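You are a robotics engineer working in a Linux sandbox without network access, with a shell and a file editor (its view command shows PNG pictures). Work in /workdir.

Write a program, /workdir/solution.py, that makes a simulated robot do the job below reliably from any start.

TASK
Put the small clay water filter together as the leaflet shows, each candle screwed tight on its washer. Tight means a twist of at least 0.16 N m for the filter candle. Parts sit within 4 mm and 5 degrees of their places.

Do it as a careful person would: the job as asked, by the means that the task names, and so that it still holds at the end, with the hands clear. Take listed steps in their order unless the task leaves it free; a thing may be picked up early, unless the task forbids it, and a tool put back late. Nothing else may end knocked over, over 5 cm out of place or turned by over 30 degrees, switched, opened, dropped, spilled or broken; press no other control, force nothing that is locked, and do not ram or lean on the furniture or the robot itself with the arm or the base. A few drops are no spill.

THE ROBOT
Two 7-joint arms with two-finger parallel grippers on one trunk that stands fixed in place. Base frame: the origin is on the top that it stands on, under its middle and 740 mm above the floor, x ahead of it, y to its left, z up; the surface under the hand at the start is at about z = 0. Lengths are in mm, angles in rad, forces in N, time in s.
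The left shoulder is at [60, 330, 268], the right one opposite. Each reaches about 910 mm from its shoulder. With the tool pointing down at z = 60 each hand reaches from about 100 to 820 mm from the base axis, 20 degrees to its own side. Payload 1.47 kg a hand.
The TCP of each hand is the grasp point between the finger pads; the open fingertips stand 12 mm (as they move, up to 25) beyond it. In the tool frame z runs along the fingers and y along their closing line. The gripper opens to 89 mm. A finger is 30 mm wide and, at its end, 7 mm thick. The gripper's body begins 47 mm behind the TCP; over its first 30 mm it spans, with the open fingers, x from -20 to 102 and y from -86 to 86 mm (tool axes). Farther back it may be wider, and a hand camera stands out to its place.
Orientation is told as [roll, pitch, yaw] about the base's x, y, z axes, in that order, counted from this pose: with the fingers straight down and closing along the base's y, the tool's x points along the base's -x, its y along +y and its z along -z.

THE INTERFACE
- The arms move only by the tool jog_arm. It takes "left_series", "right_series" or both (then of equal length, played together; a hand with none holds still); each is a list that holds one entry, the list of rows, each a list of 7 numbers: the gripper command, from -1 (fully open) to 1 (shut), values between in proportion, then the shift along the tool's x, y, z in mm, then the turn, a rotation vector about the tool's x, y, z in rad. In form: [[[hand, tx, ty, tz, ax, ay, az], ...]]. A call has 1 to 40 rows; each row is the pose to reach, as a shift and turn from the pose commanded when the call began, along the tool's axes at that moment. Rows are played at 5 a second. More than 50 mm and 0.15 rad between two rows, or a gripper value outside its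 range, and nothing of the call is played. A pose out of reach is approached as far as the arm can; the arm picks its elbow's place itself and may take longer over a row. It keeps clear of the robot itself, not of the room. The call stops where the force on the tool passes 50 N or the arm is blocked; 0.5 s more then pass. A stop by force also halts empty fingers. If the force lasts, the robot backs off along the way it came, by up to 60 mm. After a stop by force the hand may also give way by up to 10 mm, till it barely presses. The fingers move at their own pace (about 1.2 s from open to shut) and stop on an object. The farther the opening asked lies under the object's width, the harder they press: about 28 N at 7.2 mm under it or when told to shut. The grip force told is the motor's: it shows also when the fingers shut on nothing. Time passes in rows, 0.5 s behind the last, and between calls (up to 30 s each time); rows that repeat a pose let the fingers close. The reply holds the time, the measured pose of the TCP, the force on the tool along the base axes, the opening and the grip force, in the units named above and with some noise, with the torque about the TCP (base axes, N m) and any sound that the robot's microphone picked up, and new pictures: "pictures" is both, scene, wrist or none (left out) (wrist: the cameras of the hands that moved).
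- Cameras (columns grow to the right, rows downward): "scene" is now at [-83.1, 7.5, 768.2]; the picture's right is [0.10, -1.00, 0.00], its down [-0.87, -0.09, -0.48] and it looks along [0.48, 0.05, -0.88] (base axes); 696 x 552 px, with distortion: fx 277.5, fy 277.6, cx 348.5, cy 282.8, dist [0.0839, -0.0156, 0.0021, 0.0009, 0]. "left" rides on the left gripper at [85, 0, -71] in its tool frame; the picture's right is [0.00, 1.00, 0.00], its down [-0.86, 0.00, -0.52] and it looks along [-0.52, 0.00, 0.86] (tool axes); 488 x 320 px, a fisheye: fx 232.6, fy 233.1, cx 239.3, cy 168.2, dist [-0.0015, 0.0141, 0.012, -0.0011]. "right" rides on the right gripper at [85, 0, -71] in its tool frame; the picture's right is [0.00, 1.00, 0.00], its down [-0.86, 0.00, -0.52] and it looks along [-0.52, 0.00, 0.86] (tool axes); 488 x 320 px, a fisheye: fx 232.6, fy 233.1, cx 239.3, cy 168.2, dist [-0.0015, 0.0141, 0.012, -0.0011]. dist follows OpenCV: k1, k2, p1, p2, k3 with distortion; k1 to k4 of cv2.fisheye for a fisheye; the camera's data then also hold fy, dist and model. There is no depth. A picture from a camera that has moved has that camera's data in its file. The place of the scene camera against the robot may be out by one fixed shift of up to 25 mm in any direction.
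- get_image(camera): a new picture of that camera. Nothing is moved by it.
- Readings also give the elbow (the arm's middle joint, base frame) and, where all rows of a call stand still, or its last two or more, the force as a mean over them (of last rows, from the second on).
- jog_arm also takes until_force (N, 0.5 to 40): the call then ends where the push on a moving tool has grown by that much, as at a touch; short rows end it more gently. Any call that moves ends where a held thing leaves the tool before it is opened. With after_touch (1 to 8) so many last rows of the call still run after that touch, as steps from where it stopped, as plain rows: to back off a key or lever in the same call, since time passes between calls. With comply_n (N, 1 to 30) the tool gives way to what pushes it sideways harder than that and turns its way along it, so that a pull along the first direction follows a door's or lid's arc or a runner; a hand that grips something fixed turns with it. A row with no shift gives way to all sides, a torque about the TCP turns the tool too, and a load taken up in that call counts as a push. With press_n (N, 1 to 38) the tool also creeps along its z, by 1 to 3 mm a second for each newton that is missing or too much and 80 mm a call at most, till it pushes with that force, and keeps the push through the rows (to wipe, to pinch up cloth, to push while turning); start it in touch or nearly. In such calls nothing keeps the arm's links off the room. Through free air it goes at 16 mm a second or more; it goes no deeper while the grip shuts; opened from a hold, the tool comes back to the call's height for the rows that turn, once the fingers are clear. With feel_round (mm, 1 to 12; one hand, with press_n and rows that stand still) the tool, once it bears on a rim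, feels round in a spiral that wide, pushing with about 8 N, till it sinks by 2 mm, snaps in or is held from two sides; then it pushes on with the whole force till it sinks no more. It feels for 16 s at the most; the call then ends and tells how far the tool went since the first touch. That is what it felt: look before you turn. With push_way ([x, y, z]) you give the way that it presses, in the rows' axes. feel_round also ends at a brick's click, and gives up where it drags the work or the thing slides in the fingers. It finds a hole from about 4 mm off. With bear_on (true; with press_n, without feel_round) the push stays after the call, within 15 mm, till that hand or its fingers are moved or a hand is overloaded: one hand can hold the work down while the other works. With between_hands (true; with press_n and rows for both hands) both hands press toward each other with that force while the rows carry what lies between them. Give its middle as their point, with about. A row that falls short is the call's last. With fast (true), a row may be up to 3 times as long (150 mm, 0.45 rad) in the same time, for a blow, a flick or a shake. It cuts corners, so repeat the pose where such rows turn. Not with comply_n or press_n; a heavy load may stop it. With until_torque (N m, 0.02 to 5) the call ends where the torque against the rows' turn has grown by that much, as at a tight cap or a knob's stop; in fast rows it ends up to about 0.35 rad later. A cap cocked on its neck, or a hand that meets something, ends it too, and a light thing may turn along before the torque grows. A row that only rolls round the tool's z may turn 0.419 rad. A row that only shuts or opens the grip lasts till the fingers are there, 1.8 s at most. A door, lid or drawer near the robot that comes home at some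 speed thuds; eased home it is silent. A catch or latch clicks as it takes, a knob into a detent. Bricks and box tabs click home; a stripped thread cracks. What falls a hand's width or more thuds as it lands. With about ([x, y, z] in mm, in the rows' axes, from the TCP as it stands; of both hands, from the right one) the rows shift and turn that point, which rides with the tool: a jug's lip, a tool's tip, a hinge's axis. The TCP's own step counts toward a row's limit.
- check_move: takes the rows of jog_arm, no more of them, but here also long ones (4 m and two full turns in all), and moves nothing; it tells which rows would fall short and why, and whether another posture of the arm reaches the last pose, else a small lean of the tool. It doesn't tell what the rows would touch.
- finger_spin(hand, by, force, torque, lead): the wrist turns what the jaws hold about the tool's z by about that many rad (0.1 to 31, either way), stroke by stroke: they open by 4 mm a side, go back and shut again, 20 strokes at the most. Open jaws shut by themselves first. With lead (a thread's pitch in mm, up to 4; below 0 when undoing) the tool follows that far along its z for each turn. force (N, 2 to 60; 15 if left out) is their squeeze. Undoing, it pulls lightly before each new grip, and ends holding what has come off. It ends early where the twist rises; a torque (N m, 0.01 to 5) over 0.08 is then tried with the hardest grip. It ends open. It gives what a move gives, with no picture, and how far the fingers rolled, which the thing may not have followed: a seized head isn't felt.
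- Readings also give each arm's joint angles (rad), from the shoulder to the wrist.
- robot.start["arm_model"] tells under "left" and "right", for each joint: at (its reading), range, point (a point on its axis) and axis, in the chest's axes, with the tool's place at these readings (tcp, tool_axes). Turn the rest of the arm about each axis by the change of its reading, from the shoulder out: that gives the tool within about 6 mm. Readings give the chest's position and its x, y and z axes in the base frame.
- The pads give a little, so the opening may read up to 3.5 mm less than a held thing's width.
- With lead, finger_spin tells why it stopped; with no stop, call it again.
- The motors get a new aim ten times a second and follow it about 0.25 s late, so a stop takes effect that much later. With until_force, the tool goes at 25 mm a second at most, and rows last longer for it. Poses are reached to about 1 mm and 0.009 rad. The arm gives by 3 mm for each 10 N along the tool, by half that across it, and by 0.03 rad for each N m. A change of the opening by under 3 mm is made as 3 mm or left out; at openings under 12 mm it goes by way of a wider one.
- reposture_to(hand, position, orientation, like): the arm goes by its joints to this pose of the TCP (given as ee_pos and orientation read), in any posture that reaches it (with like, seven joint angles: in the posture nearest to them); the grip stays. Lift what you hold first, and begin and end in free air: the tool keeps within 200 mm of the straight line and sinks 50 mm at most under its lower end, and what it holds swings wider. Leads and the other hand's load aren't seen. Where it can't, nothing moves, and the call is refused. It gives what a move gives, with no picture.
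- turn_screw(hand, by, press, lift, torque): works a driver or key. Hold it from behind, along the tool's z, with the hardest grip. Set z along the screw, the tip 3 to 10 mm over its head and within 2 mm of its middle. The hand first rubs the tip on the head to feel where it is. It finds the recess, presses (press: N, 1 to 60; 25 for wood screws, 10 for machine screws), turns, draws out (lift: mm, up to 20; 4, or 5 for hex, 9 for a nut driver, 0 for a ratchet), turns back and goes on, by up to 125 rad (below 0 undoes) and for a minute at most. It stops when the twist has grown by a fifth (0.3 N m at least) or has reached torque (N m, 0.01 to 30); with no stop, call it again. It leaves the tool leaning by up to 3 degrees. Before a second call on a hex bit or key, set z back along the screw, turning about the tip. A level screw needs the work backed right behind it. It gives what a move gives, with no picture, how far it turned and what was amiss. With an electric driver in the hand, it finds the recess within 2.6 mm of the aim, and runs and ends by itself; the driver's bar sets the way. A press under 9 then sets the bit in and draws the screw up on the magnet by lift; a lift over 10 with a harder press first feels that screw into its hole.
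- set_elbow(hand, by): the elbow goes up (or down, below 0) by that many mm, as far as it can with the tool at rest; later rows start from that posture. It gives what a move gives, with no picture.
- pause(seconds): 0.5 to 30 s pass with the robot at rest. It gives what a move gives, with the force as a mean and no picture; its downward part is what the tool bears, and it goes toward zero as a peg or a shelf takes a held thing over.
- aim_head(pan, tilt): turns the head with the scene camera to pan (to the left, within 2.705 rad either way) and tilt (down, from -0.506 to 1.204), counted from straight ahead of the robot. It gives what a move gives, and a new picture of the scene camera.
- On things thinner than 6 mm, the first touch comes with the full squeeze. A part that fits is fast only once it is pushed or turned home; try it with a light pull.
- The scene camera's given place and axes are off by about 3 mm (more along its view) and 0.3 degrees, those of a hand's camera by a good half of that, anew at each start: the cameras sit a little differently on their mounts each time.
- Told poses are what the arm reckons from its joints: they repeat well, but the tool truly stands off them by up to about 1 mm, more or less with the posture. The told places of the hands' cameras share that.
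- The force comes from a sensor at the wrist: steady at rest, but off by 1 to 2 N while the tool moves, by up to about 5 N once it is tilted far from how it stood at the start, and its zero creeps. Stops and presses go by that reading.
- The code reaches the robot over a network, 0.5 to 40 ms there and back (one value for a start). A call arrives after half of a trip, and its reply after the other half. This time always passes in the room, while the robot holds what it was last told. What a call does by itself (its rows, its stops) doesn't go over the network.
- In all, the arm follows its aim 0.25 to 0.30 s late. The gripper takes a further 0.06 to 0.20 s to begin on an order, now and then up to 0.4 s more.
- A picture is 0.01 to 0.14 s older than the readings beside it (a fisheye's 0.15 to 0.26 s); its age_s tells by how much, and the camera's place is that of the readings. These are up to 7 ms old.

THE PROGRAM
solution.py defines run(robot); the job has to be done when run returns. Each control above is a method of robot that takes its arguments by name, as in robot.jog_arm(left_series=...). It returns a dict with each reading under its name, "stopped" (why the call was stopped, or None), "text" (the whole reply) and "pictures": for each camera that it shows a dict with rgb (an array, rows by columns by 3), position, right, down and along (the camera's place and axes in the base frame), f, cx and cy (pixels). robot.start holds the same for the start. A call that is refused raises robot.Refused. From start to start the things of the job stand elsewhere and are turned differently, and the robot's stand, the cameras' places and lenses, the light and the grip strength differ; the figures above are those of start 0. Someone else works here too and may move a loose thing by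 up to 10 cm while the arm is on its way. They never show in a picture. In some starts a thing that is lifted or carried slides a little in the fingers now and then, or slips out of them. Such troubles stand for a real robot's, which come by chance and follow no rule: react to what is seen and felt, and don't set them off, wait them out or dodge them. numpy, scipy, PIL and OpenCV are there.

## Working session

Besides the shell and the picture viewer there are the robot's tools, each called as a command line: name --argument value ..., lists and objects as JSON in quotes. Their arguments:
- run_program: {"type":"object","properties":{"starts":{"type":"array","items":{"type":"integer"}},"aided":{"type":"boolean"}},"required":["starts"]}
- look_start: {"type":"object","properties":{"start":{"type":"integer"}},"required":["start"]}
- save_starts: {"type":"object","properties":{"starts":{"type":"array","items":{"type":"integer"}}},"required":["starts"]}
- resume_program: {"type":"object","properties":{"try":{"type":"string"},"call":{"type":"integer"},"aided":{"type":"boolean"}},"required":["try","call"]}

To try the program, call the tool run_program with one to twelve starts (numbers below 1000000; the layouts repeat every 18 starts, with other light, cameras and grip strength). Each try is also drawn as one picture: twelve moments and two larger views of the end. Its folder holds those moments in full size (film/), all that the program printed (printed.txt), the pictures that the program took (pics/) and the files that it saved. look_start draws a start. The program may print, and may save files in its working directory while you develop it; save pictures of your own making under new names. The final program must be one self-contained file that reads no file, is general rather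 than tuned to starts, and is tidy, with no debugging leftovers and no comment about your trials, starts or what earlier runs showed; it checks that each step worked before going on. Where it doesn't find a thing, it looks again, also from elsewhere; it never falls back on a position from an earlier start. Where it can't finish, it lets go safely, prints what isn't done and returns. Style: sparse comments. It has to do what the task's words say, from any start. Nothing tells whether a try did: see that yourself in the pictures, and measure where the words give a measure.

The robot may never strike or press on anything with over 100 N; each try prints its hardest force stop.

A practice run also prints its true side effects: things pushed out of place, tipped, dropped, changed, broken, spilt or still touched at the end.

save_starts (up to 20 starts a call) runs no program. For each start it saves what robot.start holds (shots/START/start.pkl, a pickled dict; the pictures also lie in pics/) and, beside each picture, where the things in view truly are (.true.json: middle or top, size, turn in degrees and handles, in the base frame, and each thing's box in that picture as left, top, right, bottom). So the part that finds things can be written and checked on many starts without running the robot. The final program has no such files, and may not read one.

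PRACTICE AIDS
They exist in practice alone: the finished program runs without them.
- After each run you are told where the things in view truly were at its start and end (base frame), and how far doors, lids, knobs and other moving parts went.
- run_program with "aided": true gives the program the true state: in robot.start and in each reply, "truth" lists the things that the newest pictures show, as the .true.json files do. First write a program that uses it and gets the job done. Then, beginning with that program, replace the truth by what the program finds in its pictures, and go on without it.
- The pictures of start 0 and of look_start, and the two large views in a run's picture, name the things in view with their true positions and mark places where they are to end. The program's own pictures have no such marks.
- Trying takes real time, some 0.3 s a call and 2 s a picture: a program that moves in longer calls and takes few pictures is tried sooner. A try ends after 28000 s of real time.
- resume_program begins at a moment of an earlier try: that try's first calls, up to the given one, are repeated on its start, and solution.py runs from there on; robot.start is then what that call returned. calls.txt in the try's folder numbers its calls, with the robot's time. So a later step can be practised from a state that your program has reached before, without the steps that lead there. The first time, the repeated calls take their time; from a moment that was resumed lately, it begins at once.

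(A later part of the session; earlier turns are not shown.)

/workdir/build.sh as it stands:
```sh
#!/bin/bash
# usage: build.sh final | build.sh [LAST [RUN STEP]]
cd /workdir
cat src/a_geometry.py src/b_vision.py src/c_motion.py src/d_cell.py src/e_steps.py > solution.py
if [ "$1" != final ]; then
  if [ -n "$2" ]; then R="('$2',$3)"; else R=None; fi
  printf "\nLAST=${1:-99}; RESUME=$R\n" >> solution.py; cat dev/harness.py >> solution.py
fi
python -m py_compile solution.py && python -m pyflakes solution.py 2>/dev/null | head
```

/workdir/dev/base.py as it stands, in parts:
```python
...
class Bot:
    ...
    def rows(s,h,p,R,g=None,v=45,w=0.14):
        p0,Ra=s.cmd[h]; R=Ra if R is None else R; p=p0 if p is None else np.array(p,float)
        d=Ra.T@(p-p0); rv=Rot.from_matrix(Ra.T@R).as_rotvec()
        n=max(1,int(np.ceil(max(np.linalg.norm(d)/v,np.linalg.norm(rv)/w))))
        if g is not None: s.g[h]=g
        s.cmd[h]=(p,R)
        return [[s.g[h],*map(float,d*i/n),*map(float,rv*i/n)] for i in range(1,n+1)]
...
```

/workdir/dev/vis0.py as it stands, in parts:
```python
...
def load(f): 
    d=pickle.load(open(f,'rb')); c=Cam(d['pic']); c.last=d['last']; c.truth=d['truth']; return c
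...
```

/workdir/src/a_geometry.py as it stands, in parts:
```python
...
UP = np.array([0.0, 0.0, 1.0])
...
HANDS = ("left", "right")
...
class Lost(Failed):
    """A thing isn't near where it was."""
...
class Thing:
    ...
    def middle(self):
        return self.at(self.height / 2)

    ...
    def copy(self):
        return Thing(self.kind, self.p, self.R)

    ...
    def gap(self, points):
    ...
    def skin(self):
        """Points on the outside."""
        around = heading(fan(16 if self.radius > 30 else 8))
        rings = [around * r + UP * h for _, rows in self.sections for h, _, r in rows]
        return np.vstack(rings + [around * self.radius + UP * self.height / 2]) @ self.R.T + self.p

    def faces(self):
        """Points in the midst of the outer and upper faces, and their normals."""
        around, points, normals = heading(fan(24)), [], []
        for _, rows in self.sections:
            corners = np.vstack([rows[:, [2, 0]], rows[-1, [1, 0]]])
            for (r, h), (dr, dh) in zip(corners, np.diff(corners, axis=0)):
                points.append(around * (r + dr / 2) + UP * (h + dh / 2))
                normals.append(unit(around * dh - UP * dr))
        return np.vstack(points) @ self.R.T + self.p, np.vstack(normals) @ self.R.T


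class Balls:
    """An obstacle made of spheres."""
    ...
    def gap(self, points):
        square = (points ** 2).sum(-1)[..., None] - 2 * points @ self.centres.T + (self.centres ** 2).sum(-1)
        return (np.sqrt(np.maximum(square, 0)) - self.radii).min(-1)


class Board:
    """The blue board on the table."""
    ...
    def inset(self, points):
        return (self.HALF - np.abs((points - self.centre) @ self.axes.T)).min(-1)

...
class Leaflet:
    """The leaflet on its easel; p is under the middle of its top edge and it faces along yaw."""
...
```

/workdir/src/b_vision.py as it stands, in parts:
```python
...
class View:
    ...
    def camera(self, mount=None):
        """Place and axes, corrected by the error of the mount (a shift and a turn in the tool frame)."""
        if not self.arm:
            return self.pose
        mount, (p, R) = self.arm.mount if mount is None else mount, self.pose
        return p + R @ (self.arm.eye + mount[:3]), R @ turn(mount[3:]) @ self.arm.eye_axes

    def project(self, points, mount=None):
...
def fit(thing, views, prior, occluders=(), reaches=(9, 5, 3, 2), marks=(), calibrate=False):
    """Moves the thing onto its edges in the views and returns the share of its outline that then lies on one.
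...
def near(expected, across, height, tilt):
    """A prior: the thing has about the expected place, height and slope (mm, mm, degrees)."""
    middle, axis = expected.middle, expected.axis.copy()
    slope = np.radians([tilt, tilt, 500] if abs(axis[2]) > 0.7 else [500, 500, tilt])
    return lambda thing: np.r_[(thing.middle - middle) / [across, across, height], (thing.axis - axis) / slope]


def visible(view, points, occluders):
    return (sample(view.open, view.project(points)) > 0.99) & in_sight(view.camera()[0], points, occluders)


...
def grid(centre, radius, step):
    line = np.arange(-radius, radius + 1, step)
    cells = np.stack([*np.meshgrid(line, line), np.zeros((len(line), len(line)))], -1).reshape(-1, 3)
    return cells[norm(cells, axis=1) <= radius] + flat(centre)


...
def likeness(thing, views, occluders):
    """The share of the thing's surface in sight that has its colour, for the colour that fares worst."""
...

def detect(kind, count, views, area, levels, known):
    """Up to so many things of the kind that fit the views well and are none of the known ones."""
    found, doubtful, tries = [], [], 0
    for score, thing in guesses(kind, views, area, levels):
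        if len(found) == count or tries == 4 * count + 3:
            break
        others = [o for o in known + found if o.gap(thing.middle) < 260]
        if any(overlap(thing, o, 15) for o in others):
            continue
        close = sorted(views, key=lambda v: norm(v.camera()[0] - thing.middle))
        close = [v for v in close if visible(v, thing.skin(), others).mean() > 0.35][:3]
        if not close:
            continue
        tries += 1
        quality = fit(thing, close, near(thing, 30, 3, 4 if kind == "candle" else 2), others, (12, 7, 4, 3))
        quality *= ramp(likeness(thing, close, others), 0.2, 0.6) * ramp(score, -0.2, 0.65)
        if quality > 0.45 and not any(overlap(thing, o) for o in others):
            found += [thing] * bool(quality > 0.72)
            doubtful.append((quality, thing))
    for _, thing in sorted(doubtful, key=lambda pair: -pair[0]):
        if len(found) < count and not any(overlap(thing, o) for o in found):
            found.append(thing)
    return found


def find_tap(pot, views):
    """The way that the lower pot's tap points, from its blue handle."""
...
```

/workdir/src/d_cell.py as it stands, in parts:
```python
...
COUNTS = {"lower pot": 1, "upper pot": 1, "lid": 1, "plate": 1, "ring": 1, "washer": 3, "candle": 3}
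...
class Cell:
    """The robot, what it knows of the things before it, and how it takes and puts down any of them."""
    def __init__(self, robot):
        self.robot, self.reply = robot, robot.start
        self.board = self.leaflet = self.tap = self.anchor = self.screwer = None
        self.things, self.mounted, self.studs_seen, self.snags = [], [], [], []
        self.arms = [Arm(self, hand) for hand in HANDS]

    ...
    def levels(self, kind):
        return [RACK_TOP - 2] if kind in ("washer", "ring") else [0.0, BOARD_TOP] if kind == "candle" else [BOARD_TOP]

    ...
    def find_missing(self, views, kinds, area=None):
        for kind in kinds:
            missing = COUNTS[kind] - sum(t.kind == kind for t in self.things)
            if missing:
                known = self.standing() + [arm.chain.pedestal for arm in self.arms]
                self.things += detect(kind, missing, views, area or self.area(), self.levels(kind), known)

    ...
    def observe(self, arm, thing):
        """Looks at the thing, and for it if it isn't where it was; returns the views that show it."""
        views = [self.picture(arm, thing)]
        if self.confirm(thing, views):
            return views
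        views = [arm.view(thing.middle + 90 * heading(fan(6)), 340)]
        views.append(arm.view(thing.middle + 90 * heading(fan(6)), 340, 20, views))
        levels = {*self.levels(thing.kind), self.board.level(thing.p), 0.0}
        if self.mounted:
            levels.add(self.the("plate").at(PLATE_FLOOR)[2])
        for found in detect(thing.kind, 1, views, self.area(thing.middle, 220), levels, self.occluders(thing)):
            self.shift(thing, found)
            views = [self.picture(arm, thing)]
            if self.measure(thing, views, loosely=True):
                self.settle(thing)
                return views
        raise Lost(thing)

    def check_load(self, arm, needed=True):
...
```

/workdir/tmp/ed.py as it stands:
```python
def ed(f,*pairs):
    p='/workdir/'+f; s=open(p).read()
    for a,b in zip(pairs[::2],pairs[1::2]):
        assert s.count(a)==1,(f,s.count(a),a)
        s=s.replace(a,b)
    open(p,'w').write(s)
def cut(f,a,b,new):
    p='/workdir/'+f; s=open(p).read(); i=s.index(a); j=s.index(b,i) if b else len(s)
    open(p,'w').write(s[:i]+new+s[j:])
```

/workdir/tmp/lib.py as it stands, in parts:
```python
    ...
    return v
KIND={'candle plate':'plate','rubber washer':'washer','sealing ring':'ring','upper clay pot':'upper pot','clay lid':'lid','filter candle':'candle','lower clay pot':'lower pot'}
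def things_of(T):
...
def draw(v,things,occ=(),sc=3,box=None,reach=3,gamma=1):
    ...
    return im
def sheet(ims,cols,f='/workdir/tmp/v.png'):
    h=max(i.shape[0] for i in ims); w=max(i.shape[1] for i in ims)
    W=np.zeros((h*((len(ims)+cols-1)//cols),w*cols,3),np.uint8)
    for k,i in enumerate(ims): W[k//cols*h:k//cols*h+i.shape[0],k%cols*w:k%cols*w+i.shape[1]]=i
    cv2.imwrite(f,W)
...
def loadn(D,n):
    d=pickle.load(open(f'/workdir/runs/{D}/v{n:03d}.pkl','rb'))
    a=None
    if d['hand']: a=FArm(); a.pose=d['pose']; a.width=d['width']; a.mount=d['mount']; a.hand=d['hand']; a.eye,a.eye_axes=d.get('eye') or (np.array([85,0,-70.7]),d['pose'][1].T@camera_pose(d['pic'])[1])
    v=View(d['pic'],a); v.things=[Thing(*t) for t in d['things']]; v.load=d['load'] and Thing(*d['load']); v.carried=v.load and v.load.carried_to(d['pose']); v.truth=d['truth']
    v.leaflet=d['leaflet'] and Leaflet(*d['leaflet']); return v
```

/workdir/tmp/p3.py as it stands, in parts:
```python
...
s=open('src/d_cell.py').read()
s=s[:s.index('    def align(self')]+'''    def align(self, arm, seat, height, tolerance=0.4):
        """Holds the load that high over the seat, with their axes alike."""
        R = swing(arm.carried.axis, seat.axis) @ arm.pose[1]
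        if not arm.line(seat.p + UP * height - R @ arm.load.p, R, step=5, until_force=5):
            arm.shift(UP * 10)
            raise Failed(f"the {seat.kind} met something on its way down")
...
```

```bash
cd /workdir && cat > tmp/det.py <<'E'
import sys; sys.path.insert(0,'/workdir/tmp')
from lib import *
import os,re
for D in sys.argv[1:]:
    D=D.replace('runs/','')
    if not os.path.exists(f'runs/{D}/v001.pkl') or not os.path.exists(f'runs/{D}/state1.pkl'): continue
    st=pickle.load(open(f'runs/{D}/state1.pkl','rb')); vs=[loadn(D,n) for n in range(1,st['npic']-10)]
    for v in vs: v.arm.mount=st['arms'][HANDS.index(v.arm.hand)]['mount']
    TH=things_of([t for v in vs[::-1] for t in v.truth if 'centre' in t]); b=Board(*st['board']); known=[Leaflet(*st['leaflet'])]; t0=time.time(); out=f'{D} {len(vs)}'
    def area(step): s=grid(b.centre,800,step); return s[b.inset(s)>-260]
    for k,n in COUNTS.items():
        f=detect(k,n+(k in('candle','washer','plate','ring')),vs,area,Cell.levels(None,k),known); known+=f; out+=f' |{k[:3]}'+('' if len(f)==n else f' COUNT{len(f)}')
        if k=='lower pot':
            w=find_tap(f[0],vs); known.append(Balls([f[0].p+w*r+UP*h for r,h in((100,45),(122,45),(122,66),(140,70))],20))
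        for t in f:
            o=min([x for x in TH if x.kind==k],key=lambda x:norm(x.middle-t.middle)); out+=f' {norm(t.middle-o.middle):.0f}'
    print(out,f't {time.time()-t0:.0f}')
E
python tmp/det.py runs/029* runs/032* runs/034* runs/036*; cat > tmp/dd.py <<'E'
import sys; sys.path.insert(0,'/workdir/tmp')
from lib import *
D='036_start17'; vs=[loadn(D,n) for n in (56,57)]; v=vs[0]
old=min([t for t in v.things if t.kind=='candle'],key=lambda t:norm(t.middle-[408,315,34])); known=[t for t in v.things if t is not old]+[v.leaflet]
area=lambda step:grid(old.middle,220,step)
print([(t.middle,t.axis,likeness(t,vs,known)) for t in detect('candle',1,vs,area,{0,12.,161.},known)])
E
python tmp/dd.py
```

```text
032_start0 6 |low 1 |upp 1 |lid 1 |pla COUNT2 3 412 |rin 1 |was 1 0 1 |can 2 1 3 t 11
032_start2 6 |low 1 |upp 1 |lid 1 |pla 1 |rin 2 |was 1 0 0 |can COUNT4 4 1 4 439 t 10
034_start2 6 |low 1 |upp 1 |lid 1 |pla 2 |rin 2 |was 1 1 1 |can COUNT4 4 2 2 28 t 7
034_start9 6 |low 1 |upp 2 |lid 2 |pla COUNT2 7 392 |rin 0 |was 2 1 2 |can 2 2 1 t 7
036_start14 5 |low 1 |upp 2 |lid 2 |pla COUNT2 4 412 |rin 1 |was 4 4 5 |can COUNT4 5 2 2 815 t 6
036_start17 6 |low 1 |upp 1 |lid 1 |pla COUNT2 2 415 |rin 2 |was 1 1 2 |can COUNT4 2 1 2 747 t 7
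036_start5 6 |low 1 |upp 0 |lid 1 |pla COUNT2 6 478 |rin 1 |was 1 1 1 |can COUNT4 1 0 1 490 t 8
036_start6 6 |low 3 |upp 1 |lid 2 |pla COUNT2 4 416 |rin 2 |was 2 2 3 |can 1 1 2 t 9
[(array([407.03, 282.11,  35.09]), array([-0.43, -0.9 ,  0.02]), np.float64(0.5420333906228225))]
```

```bash
cd /workdir && python - <<'E'
s=open('tmp/det.py').read()
s=s.replace("out+=f' {norm(t.middle-o.middle):.0f}'","""out+=f' {norm(t.middle-o.middle):.0f}'
            others=[x for x in known if x is not t and x.gap(t.middle)<260]; close=[v for v in sorted(vs,key=lambda v:norm(v.camera()[0]-t.middle)) if visible(v,t.skin(),others).mean()>.35][:3]
            if k in('plate','candle') and close:
                q=fit(t.copy(),close,near(t,30,3,4),others,(4,3)); out+=f'({q:.2f},{likeness(t,close,others):.2f},{len(close)})'
                if norm(t.middle-o.middle)>20:
                    out+=str(t.middle.round()); im=draw(close[0],[t],[],1.5); u=(close[0].project(t.middle)*1.5).astype(int).clip([110,110],[620,370]); ims.append(im[u[1]-110:u[1]+110,u[0]-110:u[0]+110])""").replace("for D in sys.argv[1:]:","ims=[]\nfor D in sys.argv[1:]:")+"\nif ims: sheet(ims,6)\n"
open('tmp/det.py','w').write(s)
E
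python tmp/det.py runs/032* runs/034* runs/036* | sed 's/|low.*|pla/pla/; s/|rin.*|can/ can/'
```

```text
032_start0 6 pla COUNT2 3(0.86,0.98,3) 412(0.58,0.99,1)[ -53. -520.   27.]  can 2(0.89,0.95,3) 1(0.90,0.89,3) 3(0.73,0.86,3) t 8
032_start2 6 pla 1(0.92,0.99,3)  can COUNT4 4(0.90,0.91,3) 1(0.88,0.93,3) 4(0.70,0.88,3) 439(0.59,0.75,3)[ 497. -165.   48.] t 7
034_start2 6 pla 2(0.91,0.99,3)  can COUNT4 4(0.91,0.89,3) 2(0.90,0.93,3) 2(0.73,0.89,3) 28(0.65,0.68,3)[625. 587.  39.] t 7
034_start9 6 pla COUNT2 7(0.98,0.98,3) 392(0.68,0.99,1)[-161. -421.   27.]  can 2(0.93,0.98,3) 2(0.93,0.97,3) 1(0.92,0.91,3) t 7
036_start14 5 pla COUNT2 4(0.95,0.99,3) 412(0.58,0.92,3)[  49. -316.   26.]  can COUNT4 5(0.91,0.98,3) 2(0.89,0.91,3) 2(0.89,0.97,3) 815(0.59,0.75,2)[  77. -354.   48.] t 8
036_start17 6 pla COUNT2 2(0.90,0.99,3) 415(0.54,0.92,3)[  47. -315.   25.]  can COUNT4 2(0.92,0.94,3) 1(0.93,0.95,3) 2(0.91,0.94,3) 747(0.58,0.75,2)[  71. -351.   48.] t 8
036_start5 6 pla COUNT2 6(0.98,0.99,3) 478(0.53,0.94,3)[ 43. 327.  26.]  can COUNT4 1(0.92,0.98,3) 0(0.92,0.92,3) 1(0.89,0.97,3) 490(0.59,0.68,3)[ 171. -176.   58.] t 9
036_start6 6 pla COUNT2 4(0.98,0.98,3) 416(0.66,0.99,1)[ -52. -525.   27.]  can 1(0.92,0.93,3) 1(0.93,0.95,3) 2(0.92,0.98,3) t 9
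```

View /workdir/tmp/v.png

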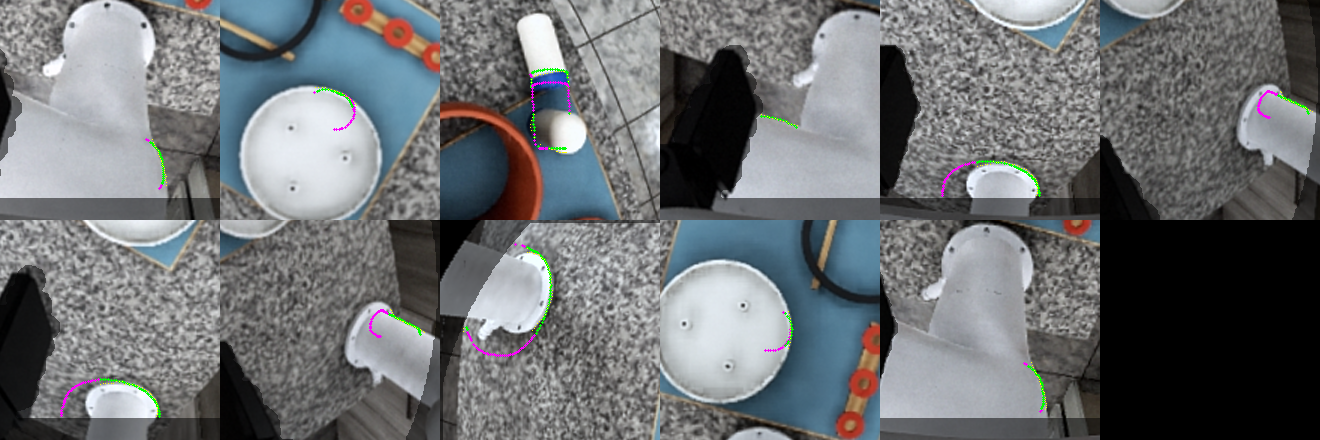

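```bash
cd /workdir && cat > tmp/e1.py <<'E'
import sys; sys.path.insert(0,'tmp')
from ed import *
ed('src/a_geometry.py','''            corners = np.vstack([rows[:, [2, 0]], rows[-1, [1, 0]]])
            for (r, h), (dr, dh)''','''            corners = np.vstack([rows[0, [1, 0]], rows[:, [2, 0]], rows[-1, [1, 0]]])
            for (r, h), (dr, dh)''','"""Points in the midst of the outer and upper faces, and their normals."""','"""Points in the midst of the outward faces, and their normals."""')
ed('src/b_vision.py','def detect(kind, count, views, area, levels, known):','def detect(kind, count, views, area, levels, known, vacant=()):',
'''"""Up to so many things of the kind that fit the views well and are none of the known ones."""''',
'''"""Up to so many such things that fit the views and aren't among the known; at vacant places they must fit well."""''',
'''            doubtful.append((quality, thing))''','''            doubtful += [(quality, thing)] * all(norm(thing.middle - spot) > 30 for spot in vacant)''')
ed('src/d_cell.py','self.things, self.mounted, self.studs_seen, self.snags = [], [], [], []','self.things, self.mounted, self.studs_seen, self.snags, self.vacant = [], [], [], [], []',
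'area or self.area(), self.levels(kind), known)','area or self.area(), self.levels(kind), known, self.vacant)',
'''        raise Lost(thing)
''','''        self.vacant.append(thing.middle)
        raise Lost(thing)
''')
E
python tmp/e1.py; sed -i 's/known=\[Leaflet(\*st\[.leaflet.\])\]/known=[Leaflet(*st["leaflet"])]+[Balls([(60,s*330,z) for z in range(30,300,50)],75) for s in (-1,1)]/' tmp/det.py; python tmp/det.py runs/032* runs/034* runs/036* | sed 's/|low.*|pla/pla/; s/|rin.*|can/ can/'; ./build.sh
```

```text
032_start0 6 pla COUNT2 3(0.86,0.98,3) 865(0.48,0.95,1)[923. 171.  27.]  can 2(0.89,0.95,3) 1(0.90,0.89,3) 3(0.73,0.86,3) t 8
032_start2 6 pla 1(0.92,0.99,3)  can COUNT4 4(0.90,0.91,3) 4(0.70,0.88,3) 3(0.88,0.91,3) 439(0.59,0.75,3)[ 497. -165.   48.] t 10
034_start2 6 pla 2(0.91,0.99,3)  can COUNT4 4(0.91,0.89,3) 2(0.73,0.89,3) 2(0.90,0.96,2) 28(0.58,0.68,3)[625. 587.  39.] t 8
034_start9 6 pla 7(0.98,0.98,3)  can 2(0.93,0.98,3) 2(0.93,0.97,3) 1(0.92,0.91,3) t 7
036_start14 5 pla COUNT2 4(0.95,0.99,3) 929(0.59,0.87,1)[ 61. 681.  28.]  can 5(0.91,0.98,3) 2(0.89,0.91,3) 2(0.89,0.94,3) t 6
036_start17 6 pla 2(0.90,0.99,3)  can COUNT4 2(0.92,0.94,3) 1(0.93,0.95,3) 2(0.91,0.94,3) 485(0.59,0.75,3)[ 496. -163.   47.] t 7
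036_start5 6 pla 6(0.98,0.99,3)  can COUNT4 1(0.92,0.98,3) 0(0.92,0.92,3) 1(0.89,0.97,3) 490(0.59,0.68,3)[ 171. -176.   58.] t 7
036_start6 6 pla 4(0.98,0.98,3)  can 1(0.92,0.93,3) 1(0.93,0.96,3) 2(0.92,0.98,3) t 7
```

run_program --starts '[6,15,2,13]' --aided true

```text
start 6: the program ran to its end; ended at 1015 s after 560 calls; force stops 0; side effects: none; picture: runs/037_start6/film.png
truly, at the start (base frame, mm): candle plate middle [117.0, -145.0, 27.0], turned 45.0 degrees; rubber washer middle [197.0, -327.0, 21.0], turned 45.0 degrees; rubber washer middle [236.0, -287.0, 21.0], turned 45.0 degrees; rubber washer middle [276.0, -247.0, 21.0], turned 45.0 degrees; sealing ring middle [325.0, -134.0, 23.0], turned 45.0 degrees; upper clay pot middle [728.0, 390.0, 68.0], turned -132.0 degrees; clay lid middle [587.0, 127.0, 35.0], turned 45.0 degrees; filter candle middle [687.0, 220.0, 34.0], turned 144.0 degrees; filter candle middle [740.0, 171.0, 34.0], turned -47.0 degrees; filter candle middle [201.0, 61.0, 34.0], turned 173.0 degrees; lower clay pot middle [393.0, 59.0, 85.0], turned 45.0 degrees; filter board middle [407.0, 46.0, 10.0], turned 45.0 degrees; filter leaflet middle [417.0, 445.0, 133.0], turned 45.0 degrees
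truly, at the end (base frame, mm): candle plate middle [371.0, 82.0, 164.0], turned -75.0 degrees; upper clay pot middle [373.0, 82.0, 225.0], turned 169.0 degrees; clay lid middle [375.0, 83.0, 299.0], turned 73.0 degrees; filter leaflet middle [417.0, 445.0, 133.0], turned 45.0 degrees
The filter is put together.

start 15: the program ran to its end; ended at 627 s after 367 calls; force stops 0; side effects: none; picture: runs/037_start15/film.png
truly, at the start (base frame, mm): candle plate middle [117.0, -145.0, 27.0], turned 45.0 degrees; rubber washer middle [197.0, -327.0, 21.0], turned 45.0 degrees; rubber washer middle [236.0, -287.0, 21.0], turned 45.0 degrees; rubber washer middle [276.0, -247.0, 21.0], turned 45.0 degrees; sealing ring middle [325.0, -134.0, 23.0], turned 45.0 degrees; upper clay pot middle [598.0, 336.0, 71.0], turned 45.0 degrees; clay lid middle [587.0, 127.0, 35.0], turned 45.0 degrees; filter candle middle [803.0, 256.0, 34.0], turned -169.0 degrees; filter candle middle [703.0, 258.0, 34.0], turned 132.0 degrees; filter candle middle [429.0, 217.0, 34.0], turned 131.0 degrees; lower clay pot middle [393.0, 59.0, 85.0], turned 45.0 degrees; filter board middle [407.0, 46.0, 10.0], turned 45.0 degrees; filter leaflet middle [428.0, 466.0, 133.0], turned 45.0 degrees
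truly, at the end (base frame, mm): candle plate middle [371.0, 83.0, 164.0], turned -53.0 degrees; rubber washer middle [333.0, 101.0, 163.0], turned 142.0 degrees; sealing ring middle [325.0, -134.0, 23.0], turned 45.0 degrees; upper clay pot middle [569.0, 326.0, 71.0], turned 45.0 degrees; clay lid middle [587.0, 127.0, 35.0], turned 45.0 degrees; filter candle middle [405.0, 108.0, 210.0], turned 146.0 degrees; filter candle middle [702.0, 259.0, 34.0], turned 132.0 degrees; filter candle middle [376.0, 42.0, 210.0], turned -158.0 degrees; filter leaflet middle [428.0, 466.0, 133.0], turned 45.0 degrees
no hand can get at the candle; trying again
no hand can get at the candle; trying again
no hand can get at the candle; trying again
no hand can get at the candle; trying again
no hand can get at the candle; trying again
no hand can get at the candle; trying again
no hand can get at the candle; trying again
no hand can get at the candle; trying again
no hand can get at the candle; trying again
no hand can get at the candle; trying again
no hand can get at the candle; trying again
Stopped: no hand can get at the candle. Not done: candle 3, centring the plate, the sealing ring, the upper pot, the lid.

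start 2: the program ran to its end; ended at 871 s after 497 calls; force stops 0; side effects: none; picture: runs/037_start2/film.png
truly, at the start (base frame, mm): candle plate middle [435.0, -170.0, 27.0], turned 90.0 degrees; rubber washer middle [620.0, -242.0, 21.0], turned 90.0 degrees; rubber washer middle [620.0, -186.0, 21.0], turned 90.0 degrees; rubber washer middle [620.0, -130.0, 21.0], turned 90.0 degrees; sealing ring middle [575.0, -15.0, 23.0], turned 90.0 degrees; upper clay pot middle [485.0, 578.0, 71.0], turned -95.0 degrees; clay lid middle [575.0, 355.0, 35.0], turned 90.0 degrees; filter candle middle [615.0, 570.0, 58.0], turned 90.0 degrees; filter candle middle [653.0, 654.0, 27.0], turned 166.0 degrees; filter candle middle [273.0, 212.0, 23.0], turned 160.0 degrees; lower clay pot middle [486.0, 170.0, 85.0], turned 90.0 degrees; filter leaflet middle [230.0, 460.0, 133.0], turned 90.0 degrees; filter board middle [505.0, 170.0, 10.0], turned 90.0 degrees
truly, at the end (base frame, mm): candle plate middle [455.0, 171.0, 164.0], turned 90.0 degrees; upper clay pot middle [455.0, 170.0, 225.0], turned -154.0 degrees; clay lid middle [455.0, 170.0, 299.0], turned 120.0 degrees; filter leaflet middle [231.0, 462.0, 133.0], turned 90.0 degrees
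The filter is put together.

start 13: the program ran to its end; ended at 850 s after 492 calls; force stops 0; side effects: none; picture: runs/037_start13/film.png
truly, at the start (base frame, mm): candle plate middle [435.0, -170.0, 27.0], turned 90.0 degrees; rubber washer middle [620.0, -242.0, 21.0], turned 90.0 degrees; rubber washer middle [620.0, -186.0, 21.0], turned 90.0 degrees; rubber washer middle [620.0, -130.0, 21.0], turned 90.0 degrees; sealing ring middle [575.0, -15.0, 23.0], turned 90.0 degrees; upper clay pot middle [435.0, 510.0, 71.0], turned 90.0 degrees; clay lid middle [575.0, 355.0, 35.0], turned 90.0 degrees; filter candle middle [596.0, 601.0, 34.0], turned -53.0 degrees; filter candle middle [529.0, 637.0, 28.0], turned 176.0 degrees; filter candle middle [411.0, 304.0, 34.0], turned 14.0 degrees; lower clay pot middle [486.0, 170.0, 85.0], turned 90.0 degrees; filter leaflet middle [224.0, 455.0, 133.0], turned 89.0 degrees; filter board middle [505.0, 170.0, 10.0], turned 90.0 degrees
truly, at the end (base frame, mm): candle plate middle [455.0, 169.0, 164.0], turned 89.0 degrees; sealing ring middle [454.0, 168.0, 164.0], turned 60.0 degrees; upper clay pot middle [435.0, 510.0, 71.0], turned 90.0 degrees; clay lid middle [575.0, 355.0, 35.0], turned 90.0 degrees; filter candle middle [476.0, 205.0, 210.0], turned 137.0 degrees; filter candle middle [476.0, 132.0, 210.0], turned 115.0 degrees; filter candle middle [413.0, 169.0, 210.0], turned 16.0 degrees; filter leaflet middle [224.0, 455.0, 133.0], turned 89.0 degrees
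the candle came down on something; trying again
the right hand has no free way in; trying again
no hand can get at the ring; trying again
no hand can get at the ring; trying again
no hand can get at the ring; trying again
no hand can get at the ring; trying again
no hand can get at the ring; trying again
no hand can get at the ring; trying again
no hand can get at the ring; trying again
no hand can get at the ring; trying again
no hand can get at the ring; trying again
no hand can get at the ring; trying again
Stopped: no hand can get at the ring. Not done: the sealing ring, the upper pot, the lid.
```

```bash
cd /workdir && wc -l src/*.py && ls runs | tail -12 && cat build.sh && cat lg.sh
```

```text
  362 src/a_geometry.py
  419 src/b_vision.py
  308 src/c_motion.py
  430 src/d_cell.py
  416 src/e_steps.py
 1935 total
033_start0
034_start2
034_start9
035_start2
036_start14
036_start17
036_start5
036_start6
037_start13
037_start15
037_start2
037_start6
#!/bin/bash
# usage: build.sh final | build.sh [LAST [RUN STEP]]
cd /workdir
cat src/a_geometry.py src/b_vision.py src/c_motion.py src/d_cell.py src/e_steps.py > solution.py
if [ "$1" != final ]; then
  if [ -n "$2" ]; then R="('$2',$3)"; else R=None; fi
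  printf "\nLAST=${1:-99}; RESUME=$R\n" >> solution.py; cat dev/harness.py >> solution.py
fi
python -m py_compile solution.py && python -m pyflakes solution.py 2>/dev/null | head
#!/bin/bash
# lg.sh RUN FROM TO [all]: log lines between call numbers; without "all" plain moves are left out
awk -v a=${2:-0} -v b=${3:-9999} -v all=$4 '$1 ~ /^[0-9]+$/ && $1+0>=a && $1+0<=b && (all!="" || $2!="." || /STOP/)' /workdir/runs/$1*/log.txt | grep -v "find_missing\|> observe\|> align\|> hover\|> let_go" | sed -E "s/STOP stopped in row ([0-9]+).*(force on the tool changed|torque).*/STOP \1/; s/\{'until_//; s/ +/ /g; s/\[ /[/g; s/ \]/]/g" | cut -c1-${W:-150}
```

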